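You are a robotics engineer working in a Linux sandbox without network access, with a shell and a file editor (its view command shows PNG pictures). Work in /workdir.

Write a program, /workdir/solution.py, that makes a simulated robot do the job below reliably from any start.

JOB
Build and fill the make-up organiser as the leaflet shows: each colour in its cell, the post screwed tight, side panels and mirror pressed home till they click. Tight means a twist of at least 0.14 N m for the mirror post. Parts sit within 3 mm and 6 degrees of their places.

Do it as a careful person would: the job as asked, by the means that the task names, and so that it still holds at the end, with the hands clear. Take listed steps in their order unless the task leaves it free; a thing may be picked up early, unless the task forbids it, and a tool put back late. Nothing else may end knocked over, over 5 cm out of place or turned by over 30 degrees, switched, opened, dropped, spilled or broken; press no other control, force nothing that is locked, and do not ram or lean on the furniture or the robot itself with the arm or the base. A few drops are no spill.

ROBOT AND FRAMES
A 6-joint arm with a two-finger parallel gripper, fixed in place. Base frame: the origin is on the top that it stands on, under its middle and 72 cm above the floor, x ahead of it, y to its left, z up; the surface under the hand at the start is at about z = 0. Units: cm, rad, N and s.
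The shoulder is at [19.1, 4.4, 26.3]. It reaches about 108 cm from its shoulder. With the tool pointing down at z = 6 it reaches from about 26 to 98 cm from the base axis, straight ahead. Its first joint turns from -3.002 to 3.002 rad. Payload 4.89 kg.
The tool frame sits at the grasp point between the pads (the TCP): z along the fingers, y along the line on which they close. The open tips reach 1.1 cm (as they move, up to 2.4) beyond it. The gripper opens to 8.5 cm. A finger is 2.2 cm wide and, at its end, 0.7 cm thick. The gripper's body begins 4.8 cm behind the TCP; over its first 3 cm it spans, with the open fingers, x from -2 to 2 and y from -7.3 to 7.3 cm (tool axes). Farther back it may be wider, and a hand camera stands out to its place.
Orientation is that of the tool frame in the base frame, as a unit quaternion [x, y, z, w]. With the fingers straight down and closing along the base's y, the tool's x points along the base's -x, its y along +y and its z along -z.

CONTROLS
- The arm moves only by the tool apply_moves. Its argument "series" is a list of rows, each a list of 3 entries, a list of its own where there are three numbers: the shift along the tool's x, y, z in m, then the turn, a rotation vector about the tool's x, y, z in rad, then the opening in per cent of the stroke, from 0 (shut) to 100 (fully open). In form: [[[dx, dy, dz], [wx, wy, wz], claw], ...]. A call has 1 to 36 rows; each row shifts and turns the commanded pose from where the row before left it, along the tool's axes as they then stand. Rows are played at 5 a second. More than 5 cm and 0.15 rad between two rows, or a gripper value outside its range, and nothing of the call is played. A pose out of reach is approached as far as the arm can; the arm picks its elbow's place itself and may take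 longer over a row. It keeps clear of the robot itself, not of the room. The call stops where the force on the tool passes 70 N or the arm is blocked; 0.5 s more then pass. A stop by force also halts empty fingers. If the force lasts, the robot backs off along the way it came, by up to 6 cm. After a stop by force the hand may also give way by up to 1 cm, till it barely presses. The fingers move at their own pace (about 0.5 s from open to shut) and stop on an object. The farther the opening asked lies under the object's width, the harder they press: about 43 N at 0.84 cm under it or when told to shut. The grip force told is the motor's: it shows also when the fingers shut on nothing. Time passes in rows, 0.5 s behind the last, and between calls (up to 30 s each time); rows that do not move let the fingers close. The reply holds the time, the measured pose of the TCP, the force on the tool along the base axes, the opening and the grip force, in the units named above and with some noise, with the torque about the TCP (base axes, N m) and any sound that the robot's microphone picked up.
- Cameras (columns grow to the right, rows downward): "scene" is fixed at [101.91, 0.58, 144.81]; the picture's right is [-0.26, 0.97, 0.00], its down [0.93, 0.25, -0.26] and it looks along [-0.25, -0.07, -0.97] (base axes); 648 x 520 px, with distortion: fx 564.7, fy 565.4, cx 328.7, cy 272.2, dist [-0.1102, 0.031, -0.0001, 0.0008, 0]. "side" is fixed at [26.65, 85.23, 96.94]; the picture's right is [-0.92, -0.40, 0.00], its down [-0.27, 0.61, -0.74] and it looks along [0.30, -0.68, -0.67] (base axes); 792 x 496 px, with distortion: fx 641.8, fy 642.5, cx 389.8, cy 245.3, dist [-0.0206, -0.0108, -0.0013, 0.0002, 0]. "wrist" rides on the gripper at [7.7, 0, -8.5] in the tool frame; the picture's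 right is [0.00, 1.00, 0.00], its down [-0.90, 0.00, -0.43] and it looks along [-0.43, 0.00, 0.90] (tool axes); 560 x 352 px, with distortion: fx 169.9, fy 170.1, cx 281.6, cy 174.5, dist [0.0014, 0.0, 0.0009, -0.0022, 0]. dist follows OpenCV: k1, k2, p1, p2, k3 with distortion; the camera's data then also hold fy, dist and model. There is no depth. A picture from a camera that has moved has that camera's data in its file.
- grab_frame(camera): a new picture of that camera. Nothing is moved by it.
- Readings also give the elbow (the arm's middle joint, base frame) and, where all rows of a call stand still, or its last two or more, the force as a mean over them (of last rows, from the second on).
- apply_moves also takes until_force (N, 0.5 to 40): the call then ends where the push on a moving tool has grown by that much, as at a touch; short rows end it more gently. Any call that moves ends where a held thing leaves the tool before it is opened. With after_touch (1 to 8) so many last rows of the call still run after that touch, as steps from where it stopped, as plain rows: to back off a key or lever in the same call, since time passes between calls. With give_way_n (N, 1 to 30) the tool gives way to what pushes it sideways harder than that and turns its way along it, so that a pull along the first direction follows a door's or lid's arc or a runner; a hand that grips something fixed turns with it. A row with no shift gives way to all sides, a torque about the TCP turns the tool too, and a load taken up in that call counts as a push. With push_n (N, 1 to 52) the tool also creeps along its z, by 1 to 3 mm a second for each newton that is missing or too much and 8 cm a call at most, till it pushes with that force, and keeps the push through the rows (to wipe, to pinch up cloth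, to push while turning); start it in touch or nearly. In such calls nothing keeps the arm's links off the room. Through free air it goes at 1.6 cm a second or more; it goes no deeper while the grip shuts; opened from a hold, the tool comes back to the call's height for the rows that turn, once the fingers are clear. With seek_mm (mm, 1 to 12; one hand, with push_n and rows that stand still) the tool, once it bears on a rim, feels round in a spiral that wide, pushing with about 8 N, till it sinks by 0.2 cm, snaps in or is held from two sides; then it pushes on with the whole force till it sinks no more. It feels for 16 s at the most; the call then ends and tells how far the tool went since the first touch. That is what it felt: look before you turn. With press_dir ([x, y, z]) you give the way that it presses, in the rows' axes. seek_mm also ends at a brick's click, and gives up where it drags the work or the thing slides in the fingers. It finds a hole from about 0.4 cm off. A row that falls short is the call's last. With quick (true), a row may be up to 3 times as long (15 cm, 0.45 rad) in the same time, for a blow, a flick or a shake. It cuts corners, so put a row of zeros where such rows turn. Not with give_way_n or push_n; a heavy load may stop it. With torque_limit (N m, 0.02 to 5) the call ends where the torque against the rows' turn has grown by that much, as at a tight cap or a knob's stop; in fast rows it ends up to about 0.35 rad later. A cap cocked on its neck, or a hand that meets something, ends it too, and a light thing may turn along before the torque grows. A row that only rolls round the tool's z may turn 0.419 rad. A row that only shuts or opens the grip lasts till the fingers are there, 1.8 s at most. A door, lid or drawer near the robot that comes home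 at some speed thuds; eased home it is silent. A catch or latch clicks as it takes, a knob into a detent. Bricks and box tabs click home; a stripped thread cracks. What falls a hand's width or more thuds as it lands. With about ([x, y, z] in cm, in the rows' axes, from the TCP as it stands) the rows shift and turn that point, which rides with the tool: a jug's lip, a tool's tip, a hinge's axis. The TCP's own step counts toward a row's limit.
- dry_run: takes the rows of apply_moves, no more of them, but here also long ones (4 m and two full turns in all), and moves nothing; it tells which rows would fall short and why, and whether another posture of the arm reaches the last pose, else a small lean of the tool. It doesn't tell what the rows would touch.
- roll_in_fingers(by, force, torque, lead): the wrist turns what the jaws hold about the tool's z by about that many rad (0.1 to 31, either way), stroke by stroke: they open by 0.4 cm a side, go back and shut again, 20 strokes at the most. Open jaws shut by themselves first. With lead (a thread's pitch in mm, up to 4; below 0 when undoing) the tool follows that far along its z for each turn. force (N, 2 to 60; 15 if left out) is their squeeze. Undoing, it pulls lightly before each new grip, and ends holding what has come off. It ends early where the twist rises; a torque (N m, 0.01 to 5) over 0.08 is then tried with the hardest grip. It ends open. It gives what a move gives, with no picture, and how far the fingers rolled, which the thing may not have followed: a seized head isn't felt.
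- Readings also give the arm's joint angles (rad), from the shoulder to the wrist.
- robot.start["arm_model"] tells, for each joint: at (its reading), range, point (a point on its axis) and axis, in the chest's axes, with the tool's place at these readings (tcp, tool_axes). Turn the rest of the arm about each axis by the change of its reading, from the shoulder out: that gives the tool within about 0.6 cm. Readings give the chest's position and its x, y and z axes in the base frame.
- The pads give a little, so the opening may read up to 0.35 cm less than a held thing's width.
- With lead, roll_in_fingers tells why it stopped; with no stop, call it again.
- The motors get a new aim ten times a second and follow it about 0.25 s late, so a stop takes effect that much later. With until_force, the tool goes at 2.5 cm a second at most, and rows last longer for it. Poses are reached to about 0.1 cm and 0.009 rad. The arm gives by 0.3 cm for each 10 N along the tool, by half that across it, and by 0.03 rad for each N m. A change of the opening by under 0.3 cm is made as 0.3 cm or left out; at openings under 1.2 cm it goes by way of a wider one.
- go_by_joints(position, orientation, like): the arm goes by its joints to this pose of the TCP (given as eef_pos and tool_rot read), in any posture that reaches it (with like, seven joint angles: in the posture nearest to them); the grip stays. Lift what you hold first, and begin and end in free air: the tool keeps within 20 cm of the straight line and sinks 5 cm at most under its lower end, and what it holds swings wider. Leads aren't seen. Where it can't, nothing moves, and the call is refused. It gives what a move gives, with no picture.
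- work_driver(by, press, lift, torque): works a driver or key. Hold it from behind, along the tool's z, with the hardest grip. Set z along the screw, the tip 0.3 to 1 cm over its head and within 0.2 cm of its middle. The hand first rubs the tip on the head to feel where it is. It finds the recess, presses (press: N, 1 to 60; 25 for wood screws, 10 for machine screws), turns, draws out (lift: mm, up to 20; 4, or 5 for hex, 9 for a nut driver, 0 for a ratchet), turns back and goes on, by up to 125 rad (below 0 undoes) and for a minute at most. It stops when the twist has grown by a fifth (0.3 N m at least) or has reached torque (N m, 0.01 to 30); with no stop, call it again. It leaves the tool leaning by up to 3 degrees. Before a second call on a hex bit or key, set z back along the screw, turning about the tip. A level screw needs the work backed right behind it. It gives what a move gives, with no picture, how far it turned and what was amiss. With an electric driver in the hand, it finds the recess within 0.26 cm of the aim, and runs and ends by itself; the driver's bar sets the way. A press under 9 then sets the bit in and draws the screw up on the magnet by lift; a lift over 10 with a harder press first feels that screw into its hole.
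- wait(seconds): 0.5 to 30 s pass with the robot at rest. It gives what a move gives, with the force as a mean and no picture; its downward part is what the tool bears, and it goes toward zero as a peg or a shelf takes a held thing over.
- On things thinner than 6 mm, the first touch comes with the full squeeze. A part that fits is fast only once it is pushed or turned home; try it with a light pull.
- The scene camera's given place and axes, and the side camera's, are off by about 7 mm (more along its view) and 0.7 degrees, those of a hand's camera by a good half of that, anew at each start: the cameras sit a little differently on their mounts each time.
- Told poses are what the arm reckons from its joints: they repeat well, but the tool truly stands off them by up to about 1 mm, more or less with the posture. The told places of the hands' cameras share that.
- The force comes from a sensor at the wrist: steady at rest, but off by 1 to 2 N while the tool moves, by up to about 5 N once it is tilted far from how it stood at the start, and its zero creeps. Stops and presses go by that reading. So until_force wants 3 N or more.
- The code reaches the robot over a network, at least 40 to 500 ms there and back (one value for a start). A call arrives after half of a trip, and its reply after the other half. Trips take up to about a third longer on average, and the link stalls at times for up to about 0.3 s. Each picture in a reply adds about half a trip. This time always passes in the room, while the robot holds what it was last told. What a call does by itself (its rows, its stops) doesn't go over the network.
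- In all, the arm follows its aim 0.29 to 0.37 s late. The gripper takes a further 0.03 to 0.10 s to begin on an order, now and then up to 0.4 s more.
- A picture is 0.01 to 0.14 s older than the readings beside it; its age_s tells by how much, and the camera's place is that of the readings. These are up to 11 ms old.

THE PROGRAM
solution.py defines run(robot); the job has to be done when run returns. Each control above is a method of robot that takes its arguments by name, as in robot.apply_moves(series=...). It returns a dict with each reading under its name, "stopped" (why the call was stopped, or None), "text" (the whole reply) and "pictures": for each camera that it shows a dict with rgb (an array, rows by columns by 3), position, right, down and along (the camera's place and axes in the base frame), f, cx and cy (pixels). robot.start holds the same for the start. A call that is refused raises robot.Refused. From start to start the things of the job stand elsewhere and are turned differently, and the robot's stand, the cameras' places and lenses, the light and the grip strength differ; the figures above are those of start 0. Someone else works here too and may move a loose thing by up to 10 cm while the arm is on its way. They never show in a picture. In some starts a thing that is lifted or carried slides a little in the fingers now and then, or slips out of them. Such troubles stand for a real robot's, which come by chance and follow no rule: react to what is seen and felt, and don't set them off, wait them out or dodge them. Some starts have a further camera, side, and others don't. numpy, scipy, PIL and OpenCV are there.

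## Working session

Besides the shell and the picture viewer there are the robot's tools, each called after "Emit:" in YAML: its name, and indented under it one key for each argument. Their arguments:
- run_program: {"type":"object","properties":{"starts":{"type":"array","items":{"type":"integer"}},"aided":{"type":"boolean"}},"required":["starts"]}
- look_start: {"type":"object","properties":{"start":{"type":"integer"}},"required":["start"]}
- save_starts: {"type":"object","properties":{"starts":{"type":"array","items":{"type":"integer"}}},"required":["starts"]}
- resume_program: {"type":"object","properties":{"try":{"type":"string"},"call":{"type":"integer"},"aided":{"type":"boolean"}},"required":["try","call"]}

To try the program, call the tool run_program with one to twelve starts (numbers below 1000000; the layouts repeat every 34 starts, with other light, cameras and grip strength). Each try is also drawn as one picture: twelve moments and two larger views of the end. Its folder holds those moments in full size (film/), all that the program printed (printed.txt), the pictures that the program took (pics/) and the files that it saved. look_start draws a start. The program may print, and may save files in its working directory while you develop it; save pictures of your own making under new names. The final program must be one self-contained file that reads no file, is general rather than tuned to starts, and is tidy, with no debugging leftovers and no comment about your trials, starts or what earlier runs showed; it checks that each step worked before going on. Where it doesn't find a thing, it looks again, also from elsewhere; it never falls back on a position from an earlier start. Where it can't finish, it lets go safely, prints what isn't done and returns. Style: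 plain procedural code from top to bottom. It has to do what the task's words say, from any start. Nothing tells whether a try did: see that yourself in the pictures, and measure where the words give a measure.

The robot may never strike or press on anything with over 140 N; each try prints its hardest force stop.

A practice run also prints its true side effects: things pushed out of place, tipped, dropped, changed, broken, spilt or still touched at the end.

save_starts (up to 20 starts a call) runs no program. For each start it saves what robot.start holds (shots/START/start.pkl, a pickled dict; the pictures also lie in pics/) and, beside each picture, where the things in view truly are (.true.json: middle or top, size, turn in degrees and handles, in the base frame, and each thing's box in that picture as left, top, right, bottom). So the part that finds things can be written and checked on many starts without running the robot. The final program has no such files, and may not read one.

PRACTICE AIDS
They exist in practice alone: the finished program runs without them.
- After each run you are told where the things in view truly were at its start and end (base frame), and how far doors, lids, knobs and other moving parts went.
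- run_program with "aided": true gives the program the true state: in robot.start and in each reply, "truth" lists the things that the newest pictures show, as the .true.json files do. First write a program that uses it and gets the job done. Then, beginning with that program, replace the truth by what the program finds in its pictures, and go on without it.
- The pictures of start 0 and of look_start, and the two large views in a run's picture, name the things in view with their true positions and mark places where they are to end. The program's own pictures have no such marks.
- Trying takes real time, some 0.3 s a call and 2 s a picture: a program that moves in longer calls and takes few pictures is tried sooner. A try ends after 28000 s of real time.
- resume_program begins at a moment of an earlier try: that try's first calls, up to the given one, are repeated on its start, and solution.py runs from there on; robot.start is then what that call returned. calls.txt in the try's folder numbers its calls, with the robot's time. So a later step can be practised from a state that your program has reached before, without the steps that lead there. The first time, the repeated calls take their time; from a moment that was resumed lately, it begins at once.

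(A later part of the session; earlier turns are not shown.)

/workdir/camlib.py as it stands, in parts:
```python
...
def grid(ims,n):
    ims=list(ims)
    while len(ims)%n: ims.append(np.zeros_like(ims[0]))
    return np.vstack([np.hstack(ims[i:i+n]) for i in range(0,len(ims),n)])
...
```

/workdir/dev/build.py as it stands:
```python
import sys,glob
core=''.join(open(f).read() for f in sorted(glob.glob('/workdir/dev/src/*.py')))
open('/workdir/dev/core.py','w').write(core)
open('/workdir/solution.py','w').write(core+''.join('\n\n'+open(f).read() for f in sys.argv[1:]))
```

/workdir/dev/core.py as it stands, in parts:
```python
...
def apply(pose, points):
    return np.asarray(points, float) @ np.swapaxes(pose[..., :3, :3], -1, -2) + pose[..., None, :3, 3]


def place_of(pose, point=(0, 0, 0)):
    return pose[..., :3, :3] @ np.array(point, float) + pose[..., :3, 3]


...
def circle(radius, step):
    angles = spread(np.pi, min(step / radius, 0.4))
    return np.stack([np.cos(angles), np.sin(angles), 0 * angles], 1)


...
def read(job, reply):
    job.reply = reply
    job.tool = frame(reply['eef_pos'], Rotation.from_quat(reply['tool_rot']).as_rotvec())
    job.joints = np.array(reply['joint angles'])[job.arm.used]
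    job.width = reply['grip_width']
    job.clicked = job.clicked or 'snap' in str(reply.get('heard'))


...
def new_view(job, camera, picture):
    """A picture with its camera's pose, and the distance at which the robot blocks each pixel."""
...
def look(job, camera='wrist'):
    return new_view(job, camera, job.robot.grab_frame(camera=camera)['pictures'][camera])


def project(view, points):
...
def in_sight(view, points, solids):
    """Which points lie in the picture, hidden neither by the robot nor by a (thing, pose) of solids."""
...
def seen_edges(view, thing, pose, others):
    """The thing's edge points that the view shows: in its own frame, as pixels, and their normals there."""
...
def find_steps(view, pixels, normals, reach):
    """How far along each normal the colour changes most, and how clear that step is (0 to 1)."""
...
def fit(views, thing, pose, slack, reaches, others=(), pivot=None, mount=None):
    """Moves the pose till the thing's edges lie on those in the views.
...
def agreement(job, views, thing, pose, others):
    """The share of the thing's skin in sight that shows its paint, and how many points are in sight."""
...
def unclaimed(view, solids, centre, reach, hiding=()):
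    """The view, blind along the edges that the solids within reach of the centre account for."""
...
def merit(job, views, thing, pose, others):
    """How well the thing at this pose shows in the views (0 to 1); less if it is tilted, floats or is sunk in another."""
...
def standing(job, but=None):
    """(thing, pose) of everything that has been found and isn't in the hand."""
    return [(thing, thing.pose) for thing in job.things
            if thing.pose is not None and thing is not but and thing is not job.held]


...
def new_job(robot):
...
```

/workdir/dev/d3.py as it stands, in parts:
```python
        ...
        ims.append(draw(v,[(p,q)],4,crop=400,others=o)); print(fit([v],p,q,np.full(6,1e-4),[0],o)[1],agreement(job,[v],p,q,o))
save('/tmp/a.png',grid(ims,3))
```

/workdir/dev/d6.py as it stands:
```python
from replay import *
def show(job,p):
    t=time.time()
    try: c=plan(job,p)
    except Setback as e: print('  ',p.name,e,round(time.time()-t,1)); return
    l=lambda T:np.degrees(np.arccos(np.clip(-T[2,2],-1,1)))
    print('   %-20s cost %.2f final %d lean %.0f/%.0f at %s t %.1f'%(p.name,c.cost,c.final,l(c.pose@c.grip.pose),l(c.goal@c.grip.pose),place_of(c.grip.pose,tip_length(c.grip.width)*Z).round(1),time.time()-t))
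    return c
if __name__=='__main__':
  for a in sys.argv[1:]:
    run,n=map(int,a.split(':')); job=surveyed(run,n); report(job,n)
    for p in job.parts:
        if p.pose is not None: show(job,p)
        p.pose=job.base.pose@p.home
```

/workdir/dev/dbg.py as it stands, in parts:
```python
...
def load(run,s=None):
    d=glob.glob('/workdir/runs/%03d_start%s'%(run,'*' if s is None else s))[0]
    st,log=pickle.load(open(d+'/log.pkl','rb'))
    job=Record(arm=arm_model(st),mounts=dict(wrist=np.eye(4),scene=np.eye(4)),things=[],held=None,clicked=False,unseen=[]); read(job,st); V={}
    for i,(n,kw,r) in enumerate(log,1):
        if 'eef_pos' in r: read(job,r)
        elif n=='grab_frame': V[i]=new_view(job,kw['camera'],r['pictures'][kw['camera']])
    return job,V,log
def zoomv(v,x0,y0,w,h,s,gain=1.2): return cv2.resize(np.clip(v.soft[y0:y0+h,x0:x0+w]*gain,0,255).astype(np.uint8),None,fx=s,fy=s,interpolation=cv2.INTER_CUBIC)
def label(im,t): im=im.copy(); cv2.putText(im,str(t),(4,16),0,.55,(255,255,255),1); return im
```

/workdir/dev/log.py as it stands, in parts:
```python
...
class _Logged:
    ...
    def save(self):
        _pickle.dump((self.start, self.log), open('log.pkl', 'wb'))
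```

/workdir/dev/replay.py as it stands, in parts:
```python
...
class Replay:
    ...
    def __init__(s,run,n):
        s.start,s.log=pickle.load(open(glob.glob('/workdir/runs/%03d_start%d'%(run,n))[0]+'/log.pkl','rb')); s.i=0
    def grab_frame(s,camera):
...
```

Emit:
run_program:
  starts: [9,12]
  aided: true

```text
start 9: the program ran to its end; ended at 2048 s after 1083 calls; force stops 0; side effects: none; picture: runs/011_start9/film.png
truly, at the start (base frame, cm): organiser base middle [60.1, -13.4, 1.8], turned 135.0 degrees; long divider middle [75.1, -40.7, 2.4], turned 133.0 degrees; short divider middle [86.4, -41.7, 2.4], turned -137.0 degrees; short divider middle [74.7, -29.3, 2.4], turned -137.0 degrees; nail varnish bottle middle [90.3, -26.2, 4.4], turned 133.0 degrees; nail varnish bottle middle [82.6, -37.7, 4.4], turned 133.0 degrees; nail varnish bottle middle [85.5, -19.9, 4.4], turned 85.0 degrees; nail varnish bottle middle [78.4, -33.3, 4.4], turned 133.0 degrees; nail varnish bottle middle [97.3, -33.8, 4.4], turned 13.0 degrees; nail varnish bottle middle [82.8, -25.5, 4.4], turned 165.0 degrees; top panel middle [52.3, 13.3, 2.4], turned 114.0 degrees; little drawer middle [40.3, 23.5, 2.8], turned -70.0 degrees; ring dish middle [39.1, 11.1, 2.2], turned 135.0 degrees; brush cup middle [32.2, 14.5, 4.5], turned 135.0 degrees; side panel middle [46.7, 3.5, 3.8], turned 135.0 degrees; side panel middle [43.1, 7.1, 3.8], turned 135.0 degrees
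truly, at the end (base frame, cm): organiser base middle [59.0, -13.5, 1.8], turned 137.0 degrees; long divider middle [66.1, -17.7, 2.9], turned 137.0 degrees; short divider middle [64.8, -16.5, 2.9], turned -133.0 degrees; short divider middle [67.5, -19.0, 2.9], turned -133.0 degrees; nail varnish bottle middle [67.6, -21.7, 4.9], turned 134.0 degrees; nail varnish bottle middle [64.9, -19.2, 4.9], turned 136.0 degrees; nail varnish bottle middle [62.2, -16.5, 4.9], turned 91.0 degrees; nail varnish bottle middle [70.2, -19.1, 4.9], turned 135.0 degrees; nail varnish bottle middle [67.4, -16.3, 4.9], turned 13.0 degrees; nail varnish bottle middle [64.5, -13.8, 4.9], turned -161.0 degrees; top panel middle [58.3, -9.3, 6.1], turned 137.0 degrees; little drawer middle [40.3, 23.4, 2.8], turned -70.0 degrees; ring dish middle [58.3, -9.3, 7.5], turned 124.0 degrees; brush cup middle [52.4, -3.8, 5.0], turned 107.0 degrees; side panel middle [60.6, -11.5, 3.5], turned 137.0 degrees; side panel middle [56.0, -7.1, 3.5], turned 137.0 degrees
gain
drawer: it does not show where it was; looking again
drawer: it does not show where it was; looking again
drawer: it does not show where it was; looking again
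drawer: it does not show where it was; looking again
drawer: it does not show where it was; looking again
long divider: there is no way to take it; looking again
long divider: there is no way to take it; looking again
long divider: there is no way to take it; looking again
long divider: there is no way to take it; looking again
long divider: there is no way to take it; looking again
long divider: there is no way to take it; looking again
long divider: there is no way to take it; looking again
long divider: there is no way to take it; looking again
long divider: there is no way to take it; looking again
long divider: there is no way to take it; looking again
drawer: it does not show where it was; looking again
drawer: it does not show where it was; looking again
drawer: it does not show where it was; looking again
drawer: it does not show where it was; looking again
drawer: it does not show where it was; looking again
drawer: it does not show where it was; looking again
drawer: it does not show where it was; looking again
drawer: it does not show where it was; looking again
drawer: it does not show where it was; looking again
drawer: it does not show where it was; looking again
long divider: there is no way to take it; looking again
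long divider: there is no way to take it; looking again
long divider: there is no way to take it; looking again
long divider: there is no way to take it; looking again
long divider: there is no way to take it; looking again
long divider: there is no way to take it; looking again
long divider: there is no way to take it; looking again
long divider: there is no way to take it; looking again
long divider: there is no way to take it; looking again
long divider: there is no way to take it; looking again
drawer: it does not show where it was; looking again
drawer: it does not show where it was; looking again
drawer: it does not show where it was; looking again
drawer: it does not show where it was; looking again
drawer: it does not show where it was; looking again
drawer: it does not show where it was; looking again
drawer: it does not show where it was; looking again
drawer: it does not show where it was; looking again
drawer: it does not show where it was; looking again
drawer: it does not show where it was; looking again
Not done: long divider, drawer
calls 1083 cpu 382

start 12: the program did not end by itself; ended at 14817 s after 5965 calls; force stops 3, the hardest at 93 N; side effects: tidy pink on the floor; tidy yellow on the floor; tidy mirror on the floor; tidy red broken; tidy blue broken; tidy teal broken; picture: runs/011_start12/film.png
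truly, at the start (base frame, cm): organiser base middle [28.1, -47.7, 1.8], turned 89.0 degrees; long divider middle [20.0, -77.5, 2.4], turned 90.0 degrees; short divider middle [27.5, -86.0, 2.4], turned -180.0 degrees; short divider middle [27.5, -69.0, 2.4], turned -180.0 degrees; nail varnish bottle middle [41.0, -77.5, 4.4], turned 90.0 degrees; nail varnish bottle middle [27.5, -80.5, 4.4], turned 90.0 degrees; nail varnish bottle middle [37.9, -95.6, 1.5], turned 180.0 degrees; nail varnish bottle middle [27.5, -74.5, 4.4], turned 90.0 degrees; nail varnish bottle middle [43.3, -70.4, 4.4], turned 52.0 degrees; nail varnish bottle middle [35.5, -70.9, 4.4], turned -79.0 degrees; top panel middle [43.4, -19.8, 2.0], turned 24.0 degrees; little drawer middle [41.6, -6.3, 2.8], turned -95.0 degrees; ring dish middle [30.7, -15.2, 2.2], turned 89.0 degrees; brush cup middle [27.0, -6.0, 4.5], turned 1.0 degrees; side panel middle [30.5, -25.9, 3.8], turned 89.0 degrees; side panel middle [30.6, -20.9, 3.8], turned 89.0 degrees
truly, at the end (base frame, cm): organiser base middle [28.1, -47.8, 1.8], turned 88.0 degrees; long divider middle [27.8, -35.8, 2.5], turned 88.0 degrees; short divider middle [46.0, -70.1, 2.2], turned 167.0 degrees; short divider middle [42.5, -45.4, 0.2], turned 0.0 degrees; nail varnish bottle middle [-448.5, -1154.6, -6071.8], turned 86.0 degrees; nail varnish bottle middle [93.8, -64.8, -70.4], turned -89.0 degrees; nail varnish bottle middle [37.9, -95.6, 1.5], turned 180.0 degrees; nail varnish bottle middle [-746.2, -1155.0, -6075.3], turned 99.0 degrees; nail varnish bottle middle [-846.8, -1155.1, -6075.0], turned 124.0 degrees; nail varnish bottle middle [92.0, -43.6, -70.5], turned 7.0 degrees; top panel middle [31.7, -43.7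, 2.6], turned -91.0 degrees; little drawer middle [55.6, -59.7, 1.8], turned -161.0 degrees; ring dish middle [30.7, -44.8, 4.5], turned 44.0 degrees; brush cup middle [13.9, -37.5, 2.4], turned -110.0 degrees; side panel middle [52.5, -67.6, 0.9], turned -180.0 degrees; side panel middle [42.3, -39.2, 2.9], turned 89.0 degrees
o take it; looking again
top panel: there is no way to take it; looking again
top panel: there is no way to take it; looking again
top panel: there is no way to take it; looking again
top panel: there is no way to take it; looking again
top panel: there is no way to take it; looking again
top panel: there is no way to take it; looking again
top panel: there is no way to take it; looking again
top panel: there is no way to take it; looking again
drawer: it does not show where it was; looking again
drawer: it is nowhere to be seen; looking again
drawer: it is nowhere to be seen; looking again
drawer: it does not show where it was; looking again
drawer: it does not show where it was; looking again
red bottle: out of reach; looking again
red bottle: out of reach; looking again
red bottle: it is nowhere to be seen; looking again
red bottle: it is nowhere to be seen; looking again
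red bottle: it is nowhere to be seen; looking again
red bottle: it is nowhere to be seen; looking again
red bottle: it is nowhere to be seen; looking again
red bottle: it is nowhere to be seen; looking again
red bottle: it is nowhere to be seen; looking again
red bottle: it is nowhere to be seen; looking again
pink bottle: it is nowhere to be seen; looking again
pink bottle: it is nowhere to be seen; looking again
pink bottle: it is nowhere to be seen; looking again
pink bottle: it is nowhere to be seen; looking again
pink bottle: it is nowhere to be seen; looking again
pink bottle: it is nowhere to be seen; looking again
pink bottle: it is nowhere to be seen; looking again
pink bottle: it is nowhere to be seen; looking again
pink bottle: it is nowhere to be seen; looking again
pink bottle: out of reach; looking again
orange bottle: there is no way to take it; looking again
orange bottle: there is no way to take it; looking again
orange bottle: there is no way to take it; looking again
orange bottle: there is no way to take it; looking again
orange bottle: there is no way to take it; looking again
orange bottle: there is no way to take it; looking again
orange bottle: there is no way to take it; looking again
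orange bottle: there is no way to take it; looking again
orange bottle: there is no way to take it; looking again
orange bottle: there is no way to take it; looking again
blue bottle: it is nowhere to be seen; looking again
blue bottle: it is nowhere to be seen; looking again
blue bottle: it is nowhere to be seen; looking again
blue bottle: it is nowhere to be seen; looking again
```

```bash
cd /workdir/runs; head -120 011_start9/trace.txt | cut -c1-170
```

```text
   1     0  find base 0.71  [-0.  0.  0.] up 1.00 1s
  10    22  find base 0.30 [1.35 0.  ] [-0.  0.  0.] up 1.00 2s
  20    39  find left board 0.29  [-30.1   -1.87   0.01] up 1.00 1s
  20    39  find left board 0.48 [0.   3.14] [-30.1   -1.87   0.01] up 1.00 1s
  20    39  find long divider 0.76  [-29.79   8.64   0.86] up 1.00 0s
  20    39  find left short divider 0.39  [-21.5    0.87   0.87] up 1.00 2s
  20    39  find right short divider 0.46  [-38.54   1.32   0.87] up 1.00 2s
  20    39  find red bottle 0.48  [-30.4  -12.37   0.88] up 1.00 2s
  20    39  find pink bottle 0.31  [-33.07   1.2    0.87] up 1.00 2s
  20    39  find orange bottle 0.57  [-22.5  -13.5    0.88] up 1.00 2s
  20    39  find blue bottle 0.45  [-26.98   1.04   0.87] up 1.00 2s
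  20    39  find teal bottle 0.52  [-40.68 -12.     0.88] up 1.00 2s
  20    39  find yellow bottle 0.49  [-24.54  -7.62   0.88] up 1.00 2s
  20    39  find right board 0.35  [30.58 -2.46 -0.02] up 1.00 1s
  20    39  find left side panel 0.54  [21.54 -2.44  0.85] up 1.00 2s
  20    39  find right side panel 0.55  [26.54 -2.45  0.85] up 1.00 0s
  20    39  find top panel 0.59  [ 24.46 -13.32   1.64] up 1.00 3s
  20    39  find drawer 0.48  [ 39.74 -12.81   0.84] up 1.00 4s
  20    39  find brush cup 0.81  [39.55  0.1   0.84] up 1.00 2s
  20    39  find ring dish 0.49  [32.26 -2.43  0.84] up 1.00 2s
  20    39  find mirror post 0.61  [22.05  7.58  0.85] up 1.00 3s
  20    39  find mirror 0.50  [35.56  7.54  0.84] up 1.00 4s
  20    39  plan 0.18 final 0 0 [0.  0.  1.4]
  24    75  find long divider 0.64 [0.03 0.  ] [-29.83   8.63   0.86] up 1.00 0s
  24    75  plan 0.14 final 0 0 [0.  0.  1.4]
  26    80  feel 6 short 0.00 miss [-0.02 -0.09  0.15] F [-0.2, 0.3, 0.6] 
  27    82  took True 0.4 28.6
  28    83 !! advance it slipped out of the fingers
  32    90  find long divider 0.30 [1.56 0.  ] [-29.77   8.69   1.79] up 1.00 1s
  32    90  plan 0.04 final 0 0 [0.  0.  1.4]
  36    96  find long divider 0.40 [0.83 0.1 ] [-29.81   8.93   0.97] up 0.99 1s
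  36    96  plan 0.26 final 6 0 [0.  0.  1.4]
  38   104  feel 6 short 0.00 miss [ 0.04 -0.04  0.07] F [-1.0, -0.1, 0.2] 
  39   105  took True 0.4 29.2
  43   111  base True [ 0.01 -0.01 -0.  ]
  43   111  hold [-0.06  0.2   0.  ] 0.35 
  45   116  feel 9 short 0.00 miss [ 0.06 -0.    0.2 ] F [-2.3, 0.7, 4.1] 
  53   124  base True [ 0.03  0.   -0.  ]
  53   124  find long divider 0.39 [0.14 0.  ] [-8.1  -1.86  1.4 ] up 1.00 1s
  53   124 == long divider done
  53   124  plan 0.18 final 0 0 [1.9 0.  1.4]
  57   131  find left short divider 0.26 [0.36 0.01] [-21.5    1.22   0.86] up 1.00 1s
  57   131 !! take it does not show where it was
  61   138  find left short divider 0.46 [0.05 0.01] [-21.51   1.17   0.86] up 1.00 1s
  61   138  plan 0.19 final 0 0 [1.9 0.  1.4]
  65   145  find left short divider 0.37 [0.03 0.  ] [-21.54   1.17   0.86] up 1.00 1s
  65   145  plan 0.14 final 0 0 [1.9 0.  1.4]
  67   152  feel 6 short 0.00 miss [-0.04 -0.02  0.14] F [-0.2, 0.5, -0.2] 
  68   153  took True 0.4 28.9
  73   159  base True [-0.02 -0.01  0.01]
  73   159  hold [-0.05 -0.04  0.02] 0.36 
  75   164  feel 9 short 0.00 miss [0.05 0.06 0.1 ] F [-1.1, 0.5, 2.7] 
  83   172  base True [0.01 0.   0.  ]
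  83   172  find left short divider 0.47 [0.04 0.01] [-10.    -1.98   1.39] up 1.00 1s
  83   172 == left short divider done
  83   172  plan 0.14 final 0 0 [1.9 0.  1.4]
  87   178  find right short divider 0.39 [0.43 0.01] [-38.49   1.79   0.89] up 1.00 1s
  87   178  plan 0.15 final 0 0 [1.9 0.  1.4]
  89   185  feel 6 short 0.00 miss [0.01 0.   0.06] F [-0.8, -0.2, 0.3] 
  90   186  took True 0.4 28.9
  95   194  base True [-0.02 -0.01 -0.  ]
  95   194  hold [0.09 0.05 0.09] 0.40 TAKEN
  97   198  feel 9 short 2.08 miss [ 0.04 -0.02 -0.  ] F [-0.3, -0.2, 0.8] 
 100   204  feel 9 short 2.07 miss [ 0.02 -0.06 -0.  ] F [0.1, 0.4, 1.2] 
 103   209  feel 9 short 2.08 miss [-0.07 -0.02 -0.  ] F [-0.8, 0.6, 0.9] 
 106   214  feel 9 short 2.11 miss [-0.01 -0.08 -0.  ] F [-0.9, 0.5, 0.7] 
 109   220  feel 9 short 2.04 miss [-0.05 -0.09 -0.  ] F [-0.4, 0.1, 1.1] 
 112   223  base True [-0.01 -0.   -0.  ]
 112   223  hold [ 0.07  0.05 -0.24] 0.43 TAKEN
 114   228  feel 9 short 1.39 miss [-0.13 -0.17 -0.  ] F [0.1, -0.1, 0.4] 
 118   235  feel 9 short 1.31 miss [ 0.08 -0.06 -0.  ] F [0.4, 0.2, 0.0] 
 121   242  feel 9 short 1.27 miss [-0.04 -0.02 -0.  ] F [-0.7, 0.5, 0.8] 
 124   247  feel 9 short 2.25 miss [-0.01 -0.03 -0.  ] F [-0.1, 1.2, -0.2] 
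 128   254  feel 9 short 1.27 miss [0.06 0.02 0.  ] F [0.0, 0.4, 0.9] 
 131   257  base True [ 0.03 -0.02 -0.01]
 131   257  hold [ 0.58 -0.22 -0.01] 0.42 TAKEN
 133   262  feel 9 short 1.28 miss [0.14 0.12 0.  ] F [1.5, 2.6, 0.7] 
 136   268  feel 9 short 2.75 miss [-0.09  0.01  0.  ] F [-0.3, 0.0, 0.8] 
 139   272  feel 9 short 2.76 miss [-0.02 -0.07 -0.  ] F [0.0, 0.3, 0.5] 
 142   277  feel 9 short 2.70 miss [0.01 0.   0.  ] F [0.3, 0.5, 1.4] 
 145   282  feel 9 short 1.27 miss [-0.08 -0.12 -0.  ] F [-0.1, -0.3, 1.2] 
 146   284 !! insert it does not go in
 148   290  feel 4 short 1.20 miss [-0.09 -0.04  0.  ] F [-0.6, 0.1, 1.5] 
 155   300  find right short divider 0.46 [0.67 0.  ] [ -8.96 -13.17  -0.  ] up 1.00 1s
 155   300  plan 0.04 final 0 0 [1.9 0.  1.4]
 159   306  find right short divider 0.38 [0.01 0.  ] [ -8.96 -13.18  -0.  ] up 1.00 1s
 159   306  plan 0.00 final 0 0 [1.9 0.  1.4]
 161   313  feel 6 short 0.00 miss [-0.09 -0.06  0.1 ] F [0.0, 0.3, 0.7] 
 162   314  took True 0.4 28.7
 167   320  base True [ 0.    0.12 -0.03]
 167   320  hold [-0.12  0.14 -0.03] 0.59 
 169   326  feel 9 short 0.00 miss [-0.01 -0.01  0.14] F [-1.5, 0.5, 2.8] 
 177   334  base True [-0.01 -0.03  0.01]
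 177   334  find right short divider 0.36 [0.04 0.01] [-6.19 -1.89  1.4 ] up 1.00 1s
 177   334 == right short divider done
 177   334  plan 0.00 final 0 0 [0.  0.  3.4]
 182   340  find left side panel 0.58 [0.04 0.  ] [21.49 -2.41  0.83] up 1.00 0s
 182   340  plan 0.00 final 0 0 [0.  0.  3.4]
 184   346  feel 6 short 0.00 miss [0.06 0.02 0.09] F [-0.4, 0.0, -0.1] 
 185   348  took True 0.61 31.8
 189   353  base True [ 0.01  0.03 -0.  ]
 189   353  hold [-0.03  0.13 -0.02] 0.52 
 191   357  feel 9 short 0.70 miss [0.05 0.03 0.  ] F [-0.9, -0.2, 0.5] 
 196   362  pressed [0.5, -0.2, 1.6, 7.6, 12.6, 18.1]
 204   370  base True [ 0.01 -0.03 -0.  ]
 204   370  find left side panel 0.79 [0.04 0.  ] [ 0.21 -2.58  0.6 ] up 1.00 0s
 204   370 == left side panel done
 204   370  plan 0.01 final 0 0 [0.  0.  3.4]
 208   375  find right side panel 0.46 [0.03 0.  ] [26.5  -2.44  0.82] up 1.00 1s
 208   375  plan 0.00 final 0 0 [0.  0.  3.4]
 210   382  feel 6 short 0.00 miss [-0.01 -0.03  0.06] F [0.5, -0.3, -0.3] 
 211   383  took True 0.61 31.4
 216   389  base True [-0.03  0.04 -0.  ]
 216   389  hold [ 0.47 -0.33 -0.09] 0.40 TAKEN
 219   393  feel 9 short 1.44 miss [0.17 0.14 0.  ] F [1.9, 4.2, -0.3] snap
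 222   397  feel 9 short 1.44 miss [0.06 0.01 0.  ] F [0.6, 0.1, 1.2] 
 226   402  feel 9 short 1.42 miss [-0.    0.07  0.  ] F [-1.2, 4.6, 1.6] 
 230   406  feel 9 short 1.44 miss [ 0.03 -0.07 -0.  ] F [1.8, 3.1, 0.1] 
 234   411  feel 9 short 1.42 miss [-0.01 -0.06 -0.  ] F [-2.2, -3.0, 1.0] 
 237   413  find base 0.19 [0.54 0.01] [-0.  0.  0.] up 1.00 1s
```

```bash
cd /workdir/runs; ls 011_start12; head -50 011_start12/printed.txt; du -sh 011*; df -h /workdir | tail -1
```

```text
calls.txt
film
film.png
pics
printed.txt
solution.py
long divider: there is no way to take it; looking again
long divider: out of reach; looking again
long divider: out of reach; looking again
long divider: it does not go in; looking again
long divider: it slipped out of the fingers; looking again
long divider: there is no way to take it; looking again
long divider: there is no way to take it; looking again
long divider: there is no way to take it; looking again
long divider: there is no way to take it; looking again
long divider: there is no way to take it; looking again
left short divider: it does not show where it was; looking again
left short divider: there is no way to take it; looking again
left short divider: it is nowhere to be seen; looking again
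left short divider: it is nowhere to be seen; looking again
left short divider: it is nowhere to be seen; looking again
left short divider: it does not show where it was; looking again
left short divider: it is nowhere to be seen; looking again
left short divider: there is no way to take it; looking again
left short divider: it is nowhere to be seen; looking again
left short divider: the fingers met something on their way; looking again
right short divider: it does not show where it was; looking again
right short divider: there is no way to take it; looking again
right short divider: out of reach; looking again
right short divider: it is nowhere to be seen; looking again
right short divider: it is nowhere to be seen; looking again
right short divider: out of reach; looking again
right short divider: it is nowhere to be seen; looking again
right short divider: it is nowhere to be seen; looking again
right short divider: out of reach; looking again
right short divider: it is nowhere to be seen; looking again
left side panel: stopped in row 2: the force on the tool passed its limit at 93 N (the readings are from after the stop); the commanded pose is now the measured one; looking again
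left side panel: it does not go in; looking again
left side panel: stopped in row 2: the force on the tool passed its limit at 88 N (the readings are from after the stop); the commanded pose is now the measured one; looking again
left side panel: stopped in row 4: the force on the tool passed its limit at 70 N (the readings are from after the stop); the commanded pose is now the measured one; looking again
left side panel: out of reach; looking again
left side panel: it is nowhere to be seen; looking again
left side panel: there is no way to take it; looking again
left side panel: it does not show where it was; looking again
left side panel: it is nowhere to be seen; looking again
right side panel: it does not go in; looking again
right side panel: it does not show where it was; looking again
right side panel: there is no way to take it; looking again
right side panel: there is no way to take it; looking again
right side panel: there is no way to take it; looking again
right side panel: there is no way to take it; looking again
right side panel: there is no way to take it; looking again
right side panel: there is no way to take it; looking again
right side panel: there is no way to take it; looking again
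right side panel: there is no way to take it; looking again
top panel: it does not sit in its place; looking again
774M	011_start12
323M	011_start9
/dev/vda        252G  3.2G   79G   4% /
```

```bash
cd /workdir/runs; sed -n 121,290p 011_start9/trace.txt | grep -v " plan \| took True\|feel 6 short 0.00" | cut -c1-200 | awk '{$2=""; print}' | head -135
```

```text
237  base True [0.13 0.63 0.15]
237  hold [ 0.17 -0.24 -0.04] 0.32 TAKEN
240  feel 9 short 1.68 miss [0.09 0.11 0. ] F [-1.6, 1.1, -5.1]
245  feel 9 short 1.67 miss [0.11 0.04 0. ] F [-0.6, -0.5, -4.7]
250  feel 9 short 1.64 miss [-0.18 0.07 0. ] F [0.3, -0.6, -4.8]
255  feel 9 short 1.63 miss [0. 0.17 0. ] F [0.1, 0.1, -4.5]
260  feel 9 short 1.64 miss [-0. -0.09 -0. ] F [1.0, -2.2, -4.6]
265  find base 0.21 [0.61 0.02] [-0. 0. 0.] up 1.00 1s
265  base True [0.26 0.65 0.21]
265  hold [-0.39 0.34 -0.16] 0.31 TAKEN
268  feel 9 short 1.08 miss [-0.08 0.03 0. ] F [-1.0, 2.4, -5.4]
271  feel 9 short 1.11 miss [-0.09 0.01 -0. ] F [0.3, -0.4, -5.5]
274  feel 9 short 1.10 miss [-0.06 0.03 0. ] F [-0.4, 0.2, -5.3]
278  feel 9 short 1.11 miss [0.02 0.06 0. ] F [1.6, 1.5, -4.3]
281  feel 9 short 1.13 miss [-0.06 0.06 0. ] F [0.0, 1.1, -6.0]
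282  !! insert it does not go in
284  feel 4 short 1.83 miss [-0.03 -0.06 0. ] F [0.5, 0.8, 1.8]
291  find right side panel 0.14 [ -9.87 -15. 1.03] up 1.00 1s
291  find long divider 0.13 [-8.11 -1.86 1.4 ] up 1.00 1s
291  find right short divider 0.17 [1.11 0.12] [-5.96 -3.11 1.56] up 0.99 1s
295  find right side panel 0.27 [13.54 0.58] [-1. -4.09 3.9 ] up 0.84 2s
299  find right side panel 0.27 [4.83 1.59] [ 2.25 -6.9 6.56] up -0.01 1s
299  find long divider 0.39 [0.56 2.98] [-7.64 -2.38 4.48] up -0.99 2s
303  find right side panel 0.38 [11.8 1.72] [15.1 -4.32 1.71] up 0.90 2s
307  find right side panel 0.32 [8.17 0.08] [ 7.09 -4.31 1.36] up 0.88 1s
311  find right side panel 0.36 [1.98 1.78] [ 4.46 -0.38 2.26] up 0.14 1s
311  took False 8.53 0.0
311  == right side panel on
315  find right side panel 0.27 [0.39 0.02] [ 4.12 -0.39 2.15] up 0.12 1s
319  find right side panel 0.43 [0.24 0.2 ] [ 4.32 -0.31 2.32] up 0.01 2s
323  find right side panel 0.29 [0.28 0.19] [ 4.14 -0.38 2.17] up 0.14 1s
327  find right side panel 0.32 [6.94 1.57] [ 8.02 -4.58 2.2 ] up -0.00 2s
331  find right side panel 0.27 [6.74 1.56] [ 4.36 -0.31 2.46] up 0.11 1s
335  find right side panel 0.44 [0.52 0.23] [ 4.81 -0.29 2.52] up 0.00 3s
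339  find right side panel 0.30 [0.65 0.15] [ 4.16 -0.39 2.15] up 0.15 1s
343  find right side panel 0.34 [0.21 0.08] [ 4.06 -0.32 2.11] up 0.16 2s
347  find right side panel 0.30 [0.15 0.03] [ 4.09 -0.42 2.1 ] up 0.16 1s
351  find right side panel 0.37 [0.07 0. ] [ 4.13 -0.36 2.11] up 0.16 1s
355  find right side panel 0.29 [0.08 0.07] [ 4.11 -0.39 2.15] up 0.13 1s
359  find right side panel 0.45 [0.25 0.2 ] [ 4.33 -0.32 2.35] up 0.00 2s
363  find right side panel 0.29 [0.24 0.21] [ 4.14 -0.39 2.1 ] up 0.15 1s
367  find right side panel 0.37 [8.13 1.49] [14.96 -4.3 1.76] up 0.18 3s
371  find right side panel 0.24 [7.7 0.2] [ 7.33 -4.46 1.56] up 0.10 1s
375  find right side panel 0.43 [1.61 0.31] [ 7.89 -3.2 2.72] up -0.00 3s
379  find right side panel 0.26 [6.6 1.17] [ 1.02 -0.55 8.74] up -0.92 1s
383  find right side panel 0.33 [11.11 2.24] [ 6.96 -4.61 2.38] up 0.25 2s
387  find right side panel 0.22 [5.74 0.14] [ 1.48 -3.19 2.02] up 0.35 1s
391  find right side panel 0.25 [9.13 1.52] [-2.16 5.77 2.48] up 0.28 2s
395  find right side panel 0.21 [0.43 0.11] [-2.54 5.85 2.71] up 0.20 1s
399  find right side panel 0.32 [19.51 1.92] [ -9.61 -15.22 -0.37] up 1.00 2s
403  find right side panel 0.38 [0.39 0. ] [ -9.76 -15.2 -0.01] up 1.00 1s
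403  find right short divider 0.11 [-6.2 -1.89 1.4 ] up 1.00 1s
408  find right side panel 0.29 [0.03 0. ] [ -9.77 -15.17 -0.01] up 1.00 1s
408  !! take it does not show where it was
412  find right side panel 0.38 [0.03 0.01] [ -9.74 -15.17 -0.01] up 1.00 1s
416  find right side panel 0.48 [0.03 0. ] [ -9.77 -15.18 -0.01] up 1.00 1s
416  find left short divider 0.10 [-10.01 -1.98 1.39] up 1.00 1s
416  find right short divider 0.12 [-6.2 -1.89 1.4 ] up 1.00 1s
423  base True [ 0.37 -0.53 -0.07]
423  hold [ 0.05 0.1 -0.04] 0.60
425  feel 9 short 0.00 miss [-0.01 -0. 0.24] F [-1.2, 0.2, 5.8]
426  pressed [-0.3, 0.0, 0.7, 5.8, 11.4]
434  base True [-0. -0.01 -0. ]
434  find right side panel 0.74 [0.05 0.01] [ 6.59 -2.63 0.6 ] up 1.00 0s
434  == right side panel done
438  find top panel 0.65 [0.05 0. ] [ 23.3 -14.7 1.61] up 1.00 0s
438  find ring dish 0.15 [31.39 -4.05 0.83] up 1.00 1s
445  base True [-0.02 0.03 -0.01]
445  hold [-0.01 0.11 -0.02] 0.55
447  feel 9 short 0.00 miss [0.04 0.04 0.13] F [-1.1, 0.7, 0.3]
455  base True [ 0.02 0.01 -0. ]
455  find top panel 0.72 [0.11 0. ] [ 3.47 -2.68 5.4 ] up 1.00 0s
455  == top panel done
459  find drawer 0.27 [0.08 0.01] [ 38.6 -14.52 0.83] up 1.00 1s
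459  !! take it does not show where it was
463  find drawer 0.46 [0.03 0. ] [ 38.63 -14.51 0.83] up 1.00 1s
467  find drawer 0.27 [0.03 0. ] [ 38.6 -14.53 0.83] up 1.00 1s
467  !! take it does not show where it was
471  find drawer 0.50 [0.03 0. ] [ 38.64 -14.53 0.83] up 1.00 2s
475  find drawer 0.25 [0.03 0. ] [ 38.61 -14.53 0.83] up 1.00 1s
475  !! take it does not show where it was
479  find drawer 0.48 [0.03 0. ] [ 38.63 -14.54 0.83] up 1.00 1s
483  find drawer 0.26 [0.02 0. ] [ 38.62 -14.54 0.83] up 1.00 1s
483  !! take it does not show where it was
487  find drawer 0.51 [0. 0.] [ 38.62 -14.53 0.83] up 1.00 2s
492  find drawer 0.26 [0.01 0. ] [ 38.62 -14.53 0.83] up 1.00 1s
492  !! take it does not show where it was
496  find drawer 0.50 [0.01 0. ] [ 38.62 -14.53 0.83] up 1.00 2s
500  find drawer 0.27 [0.01 0. ] [ 38.61 -14.53 0.83] up 1.00 2s
500  !! take it does not show where it was
504  find drawer 0.48 [0.03 0. ] [ 38.64 -14.53 0.83] up 1.00 2s
508  find drawer 0.26 [0.03 0. ] [ 38.61 -14.53 0.83] up 1.00 1s
508  !! take it does not show where it was
512  find drawer 0.48 [0.03 0. ] [ 38.64 -14.52 0.83] up 1.00 1s
516  find drawer 0.26 [0.03 0. ] [ 38.6 -14.52 0.83] up 1.00 1s
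516  !! take it does not show where it was
520  find drawer 0.47 [0.04 0. ] [ 38.64 -14.51 0.83] up 1.00 2s
524  find drawer 0.25 [0.04 0. ] [ 38.6 -14.54 0.83] up 1.00 1s
524  !! take it does not show where it was
528  find drawer 0.48 [0.03 0. ] [ 38.64 -14.53 0.83] up 1.00 2s
532  find drawer 0.27 [0.02 0. ] [ 38.61 -14.52 0.83] up 1.00 1s
532  !! take it does not show where it was
537  find red bottle 0.43 [0.2 0. ] [-31.49 -12.3 0.88] up 1.00 1s
544  base True [-0.02 -0.06 -0.01]
544  hold [ 0.16 -0.03 -0.02] 0.56
546  feel 9 short 0.00 miss [ 0.03 -0.03 0.15] F [-0.6, -0.3, 0.7]
555  base True [-0. 0.01 0. ]
555  find red bottle 0.60 [0.23 0.01] [-11.8 0.01 1.4 ] up 1.00 0s
555  == red bottle done
559  find pink bottle 0.55 [0.31 0. ] [-33.72 1.46 0.87] up 1.00 1s
566  base True [-0.03 -0. 0. ]
566  hold [ 0.1 -0.11 -0.03] 0.46
568  feel 9 short 0.00 miss [0.04 0.05 0.1 ] F [-0.6, -0.8, 0.2]
576  base True [0.06 0.02 0.01]
576  find pink bottle 0.59 [0.11 0.01] [-8.09 0.03 1.4 ] up 1.00 0s
576  == pink bottle done
580  find orange bottle 0.55 [0.25 0. ] [-23.56 -13.53 0.87] up 1.00 1s
588  base True [-0.02 0.01 0. ]
588  hold [ 0.07 -0.05 -0.03] 0.43
590  feel 9 short 0.00 miss [0.07 0.02 0.11] F [-0.9, -0.1, 1.4]
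598  base True [-0. 0. -0.]
598  find orange bottle 0.55 [0.07 0. ] [-4.37 -0.03 1.4 ] up 1.00 0s
598  == orange bottle done
603  find blue bottle 0.60 [0.32 0. ] [-27.72 1.17 0.85] up 1.00 0s
610  base True [ 0. -0.05 -0. ]
610  hold [-0.06 0.14 -0.01] 0.56
612  feel 9 short 0.00 miss [-0.04 -0.08 0.14] F [-0.7, -0.5, -0.2]
620  base True [ 0.01 -0.01 -0. ]
620  find blue bottle 0.59 [0.13 0. ] [-11.89 -3.68 1.4 ] up 1.00 0s
620  == blue bottle done
```

```bash
cd /workdir/runs; sed -n 18,60p 011_start12/calls.txt | cut -c1-220; cd ../dev; python build.py; python d6.py 10:12
```

```text
18 42.7 s apply_moves
19 42.9 s grab_frame
20 43.2 s grab_frame
21 75.3 s apply_moves
22 75.7 s grab_frame
23 79.2 s apply_moves
24 79.4 s grab_frame
25 82.4 s apply_moves
26 82.6 s grab_frame
27 86.2 s apply_moves
28 86.3 s grab_frame
29 91.0 s apply_moves
30 91.2 s grab_frame
31 94.9 s apply_moves
32 95.2 s grab_frame
33 100.8 s apply_moves
34 100.9 s grab_frame
35 103.9 s apply_moves
36 104.1 s grab_frame
37 110.4 s apply_moves
38 110.6 s grab_frame
39 113.6 s apply_moves
40 113.8 s grab_frame
41 116.9 s apply_moves
42 117.1 s grab_frame
43 120.9 s apply_moves
44 121.1 s grab_frame
45 126.5 s apply_moves
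46 126.7 s grab_frame
47 129.7 s apply_moves
48 130.0 s grab_frame
49 134.3 s apply_moves
50 134.5 s grab_frame
51 138.3 s apply_moves
52 138.5 s grab_frame
53 146.0 s apply_moves
54 146.2 s grab_frame
55 149.2 s apply_moves
56 149.4 s grab_frame
57 153.3 s apply_moves
58 153.5 s grab_frame
59 157.3 s apply_moves
60 157.5 s grab_frame
12 lefboa 33 rigboa 34 londiv 47!0.6/27 lefsho 25!0.2/5 rigsho 54 lefsid 66 rigsid 64 toppan 38!0.2/165 dra 37 red 54 pin 36 ora 36 blu 51 tea 63 yel 54 brucup 78 rindis 60 mirpos 55 mir 44
   long divider there is no way to take it 0.4
   left short divider   cost 0.53 final 1 lean 5/0 at [1.9 0.  2.1] t 0.1
   right short divider  cost 0.14 final 1 lean 0/0 at [1.9 0.  1.4] t 0.2
   left side panel      cost 0.01 final 1 lean 0/0 at [0.  0.  3.4] t 0.1
   right side panel     cost 0.01 final 1 lean 0/0 at [0.  0.  3.4] t 0.1
   top panel            cost 1.24 final 0 lean 45/45 at [-0.2  0.   0.6] t 0.3
   drawer               cost 0.07 final 1 lean 0/0 at [ 0.  -1.7  1.3] t 0.1
   red bottle           cost 0.00 final 1 lean 0/0 at [0.  0.  4.9] t 0.1
   pink bottle          cost 0.00 final 1 lean 0/0 at [0.  0.  4.9] t 0.1
   orange bottle there is no way to take it 0.4
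   blue bottle          cost 0.00 final 1 lean 0/0 at [0.  0.  4.9] t 0.1
   teal bottle          cost 0.00 final 1 lean 0/0 at [0.  0.  4.9] t 0.1
   yellow bottle        cost 0.00 final 1 lean 0/0 at [0.  0.  4.9] t 0.1
   brush cup            cost 0.58 final 1 lean 30/30 at [-0.6  0.   4.8] t 0.2
   ring dish            cost 0.52 final 1 lean 15/15 at [0.1 0.  1.1] t 0.4
   mirror post          cost 0.00 final 1 lean 0/0 at [0.  0.  7.7] t 0.2
   mirror               cost 0.59 final 1 lean 30/30 at [0.5 0.  8.3] t 0.2
```

```bash
cd /workdir/runs; grep -n "post\|mirror\|screwed\|pressed" 011_start9/trace.txt | sed -n 3,40p | cut -c1-330; grep -n "long divider" 011_start9/trace.txt | sed -n 8,16p | cut -c1-200;  ls 011_start12/pics | head -30 | tr '\n' ' '
```

```text
104: 196   362  pressed [0.5, -0.2, 1.6, 7.6, 12.6, 18.1]
191: 426   743  pressed [-0.3, 0.0, 0.7, 5.8, 11.4]
336: 715  1189  find mirror post 0.48 [0.1 0. ] [21.35  6.2   0.88] up 1.00 1s
343: 727  1307  screwed [-8.06  4.57  1.19] ['fingers rolled: 4.852', 'strokes: 4', 'stopped: the twist at the wrist rose to the torque asked for']
345: 734  1314  find mirror post 0.63 [0.03 0.  ] [-8.07  4.61  1.4 ] up 1.00 0s
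346: 734  1314 == mirror post done
348: 738  1320  find mirror 0.53 [0.08 0.01] [34.93  5.72  0.88] up 1.00 1s
355: 751  1343  pressed [-0.6, 4.3, 10.2, 16.9, 21.6, 24.4]
357: 760  1352  find mirror 0.68 [0.05 0.07] [-8.58  4.44 10.86] up 1.00 0s
358: 760  1352 == mirror done
143: 299   499  find long divider 0.39 [0.56 2.98] [-7.64 -2.38  4.48] up -0.99 2s
361: 768  1367  find long divider 0.41 [0.34 0.26] [-8.09 -1.86  4.52] up -1.00 2s
363: 772  1378  find long divider 0.24 [0.07 0.  ] [-8.15 -1.88  4.52] up -1.00 2s
365: 776  1390  find long divider 0.43 [0.14 0.02] [-8.02 -1.9   4.6 ] up -0.99 3s
366: 780  1399  find long divider 0.47 [0.28 0.1 ] [-8.05 -1.86  4.4 ] up -1.00 2s
369: 784  1411  find long divider 0.30 [0.65 3.06] [-7.4  -1.64  1.42] up 1.00 2s
370: 788  1422  find long divider 0.37 [0.06 0.  ] [-7.34 -1.65  1.42] up 1.00 3s
371: 792  1430  find long divider 0.49 [0.12 0.08] [-7.36 -1.88  1.4 ] up 1.00 2s
374: 796  1442  find long divider 0.23 [1.05 0.  ] [-7.52 -1.95  2.44] up 1.00 2s
000_scene.json 000_scene.png 000_side.json 000_side.png 000_wrist.json 000_wrist.png 001_scene.json 001_scene.png 004_wrist.json 004_wrist.png 008_wrist.json 008_wrist.png 010_wrist.json 010_wrist.png 013_wrist.json 013_wrist.png 016_wrist.json 016_wrist.png 018_wrist.json 018_wrist.png 019_scene.json 019_scene.png 021_wrist.json 021_wrist.png 024_wrist.json 024_wrist.png 025_scene.json 025_scene.png 028_wrist.json 028_wrist.png 
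```

```bash
cd /workdir/dev; cat > ev.py <<'E'
from dbg import *
import core
class Run:
    def __init__(s,run,n):
        d=glob.glob('/workdir/runs/%03d_start%d'%(run,n))[0]; s.n=n
        s.start,s.log=pickle.load(open(d+'/log.pkl','rb')); s.states=pickle.load(open(d+'/states.pkl','rb'))
        s.job=new_job(Record(start=s.start)); s.T={t.name:t for t in s.job.things}
    def at(s,call,name=None,count=2):
        st=[x for x in s.states if x[0]<=call and (name is None or x[1]==name or x[0]<call)][-1]
        job=s.job
        for k,p in st[2].items(): s.T[k].pose=p
        job.balances,job.mounts=dict(st[3]),st[4]; job.held=None
        idx=[i for i in range(call) if s.log[i][0]=='grab_frame'][-count:]; V=[]
        for i in idx:
            read(job,[r for _,_,r in s.log[:i] if 'eef_pos' in r][-1] if i else s.start); c=s.log[i][1]['camera']; V.append(new_view(job,c,s.log[i][2]['pictures'][c]))
        job.aim=job.tool
        return job,V
def explain(job,V,p,q,s=3,size=400):
    o=standing(job,p); ims=[]
    for v in V:
        b=unclaimed(v,o,place_of(q,p.middle),p.radius,[(p,q)])
        pts,px,nm=seen_edges(v,p,q,o); im=cv2.resize(np.clip(v.soft*1.15,0,255).astype(np.uint8),None,fx=s,fy=s,interpolation=cv2.INTER_CUBIC)
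        if len(px):
            off,w=find_steps(v,px,nm,2); free=in_sight(b,apply(q,pts),[])
            for a,f,o_,w_ in zip((px+.5)*s-.5,free,off,w): cv2.circle(im,tuple(np.round(a).astype(int)),1,(0,80,255) if not f else (0,255,0) if abs(o_)<.75 and w_>.5 else (255,255,0) if abs(o_)<.75 and w_>.1 else (255,0,0),-1)
        c=np.clip((project(v,place_of(q,p.middle))*s).astype(int)-size//2,0,[im.shape[1]-size,im.shape[0]-size]); im=im[c[1]:c[1]+size,c[0]:c[0]+size]
        ims.append(label(im,'sh %.2f ag %.2f m %.2f'%(fit([b],p,q,np.full(6,1e-4),[0],o)[1],agreement(job,[v],p,q,o)[0],merit(job,V,p,q,o))))
    return ims
if __name__=='__main__':
    R=Run(*map(int,sys.argv[1].split(':'))); ims=[]
    for a in sys.argv[2:]:
        call,name=a.split(':'); name=[k for k in R.T if k.replace(' ','').startswith(name)][0]
        job,V=R.at(int(call),name); ims+=explain(job,V,R.T[name],R.T[name].pose)
    save('/tmp/a.png',grid(ims,4))
E
python ev.py 11:9 57:leftshort 459:drawer 408:rightside 335:rightside 36:long 537:red 768:long 715:mirrorp
```

```text
(no output)
```

View /tmp/a.png

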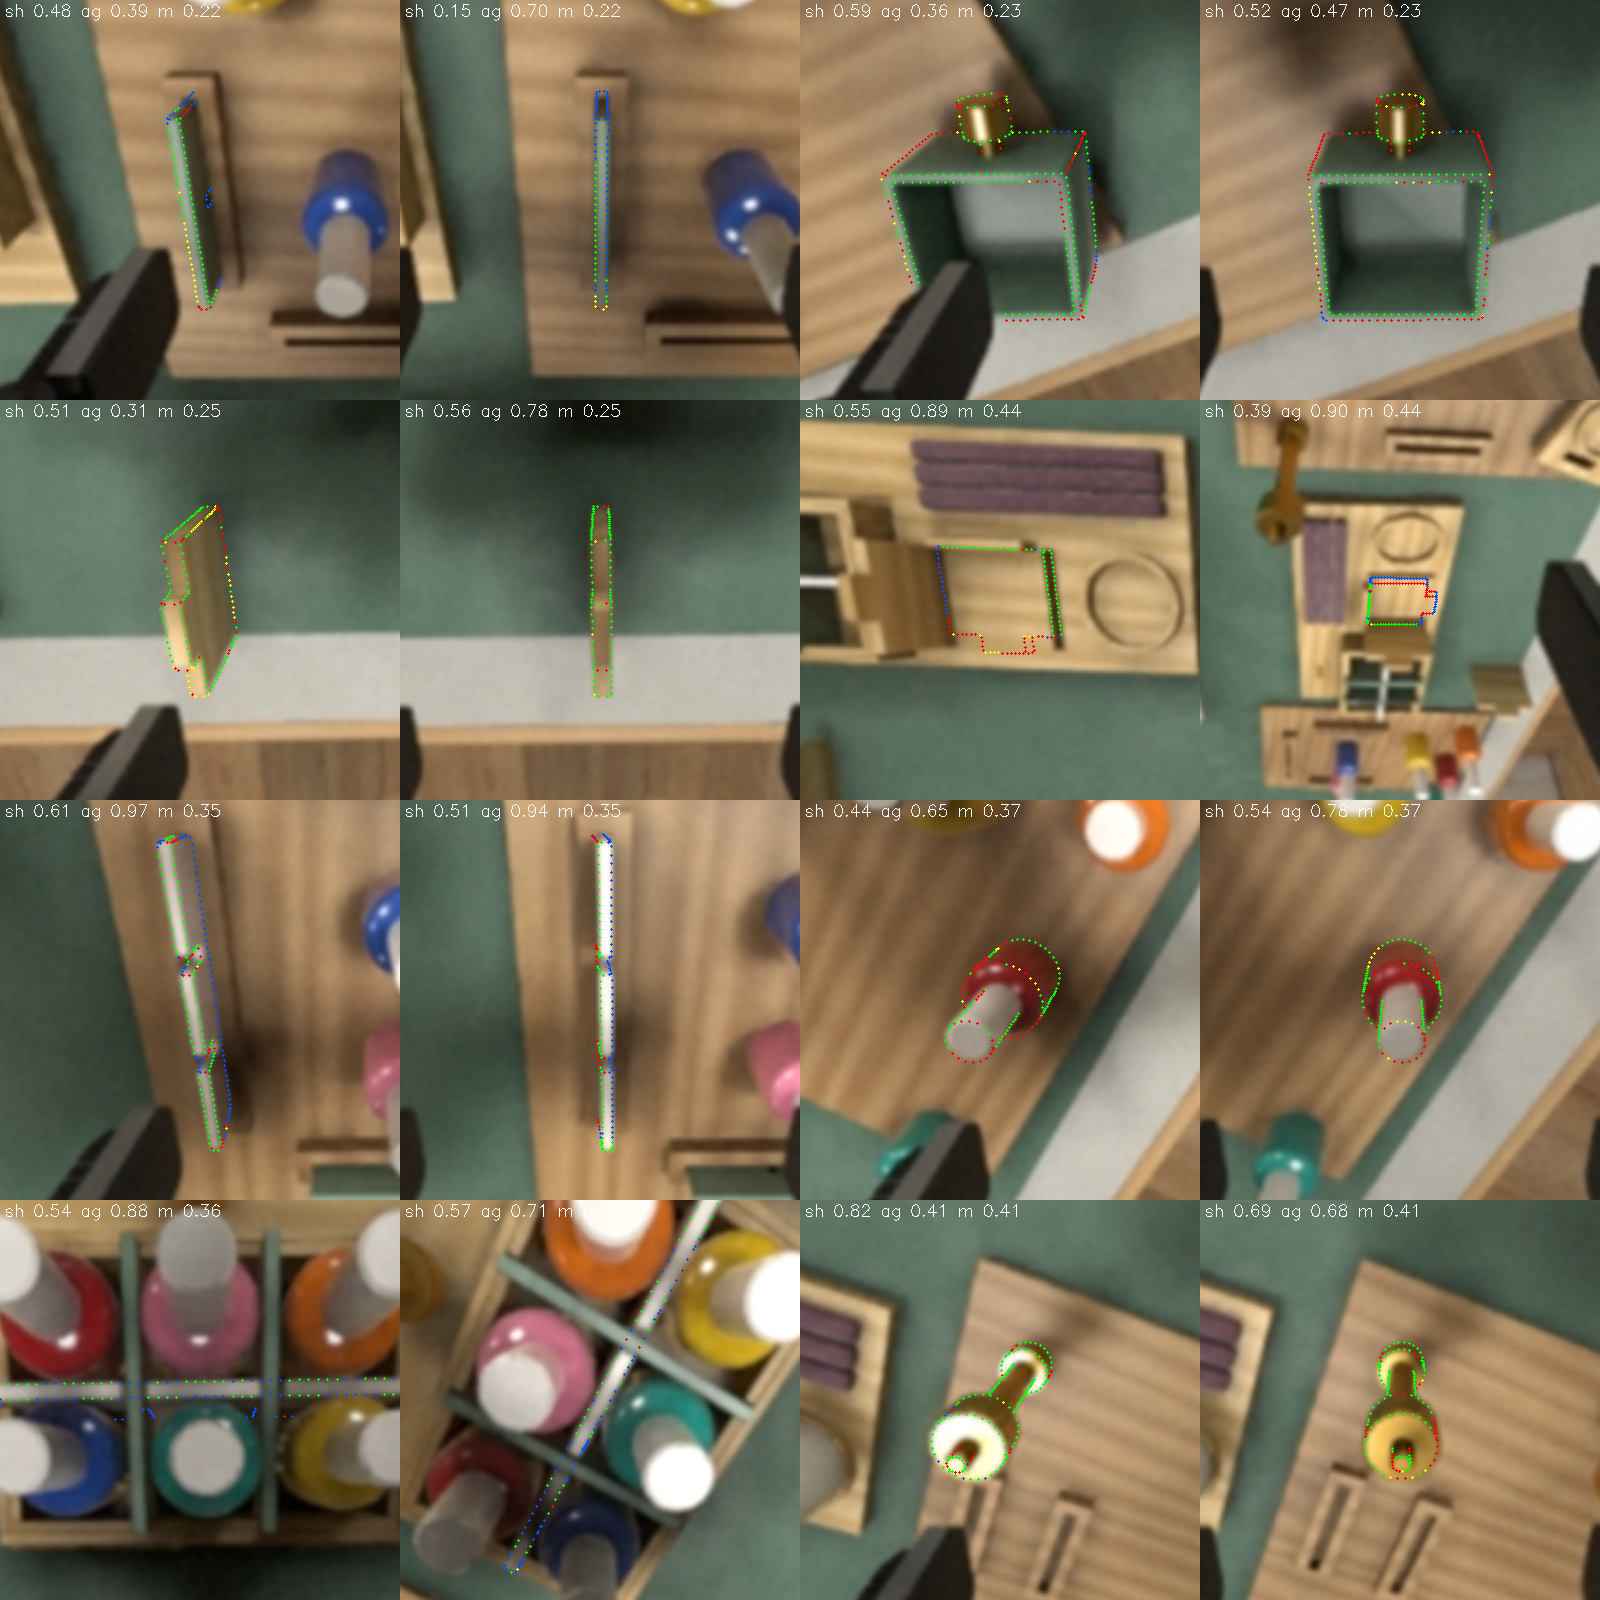

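```bash
cd /workdir/dev; cat > d7.py <<'E'
from ev import *
R=Run(11,9); ims=[]
for call,name in ((73,'left short divider'),(95,'right short divider'),(112,'right short divider'),(167,'right short divider'),(189,'left side panel'),(216,'right side panel'),(423,'right side panel'),(43,'long divider')):
    job,V=R.at(call,count=1); p=R.T[name]; v=V[0]
    g=[g for g in p.grips if g.final and g.pose[2,2]<-.999 and g.cost==0]
    ims.append(label(np.hstack([zoomv(v,230,130,100,200,4,1.5)]),call))
    for gg in g[:2]:
        if 'short' in name or gg is g[0]:
            for q in (seen_edges(v,p,v.tool@inv(gg.pose),[])[1]-(230,130)+.5)*4-.5: cv2.circle(ims[-1],tuple(np.round(q).astype(int)),0,(0,255,255) if gg is g[0] else (255,0,0),-1)
save('/tmp/a.png',grid(ims,4))
E
python d7.py
```

```text
(no output)
```

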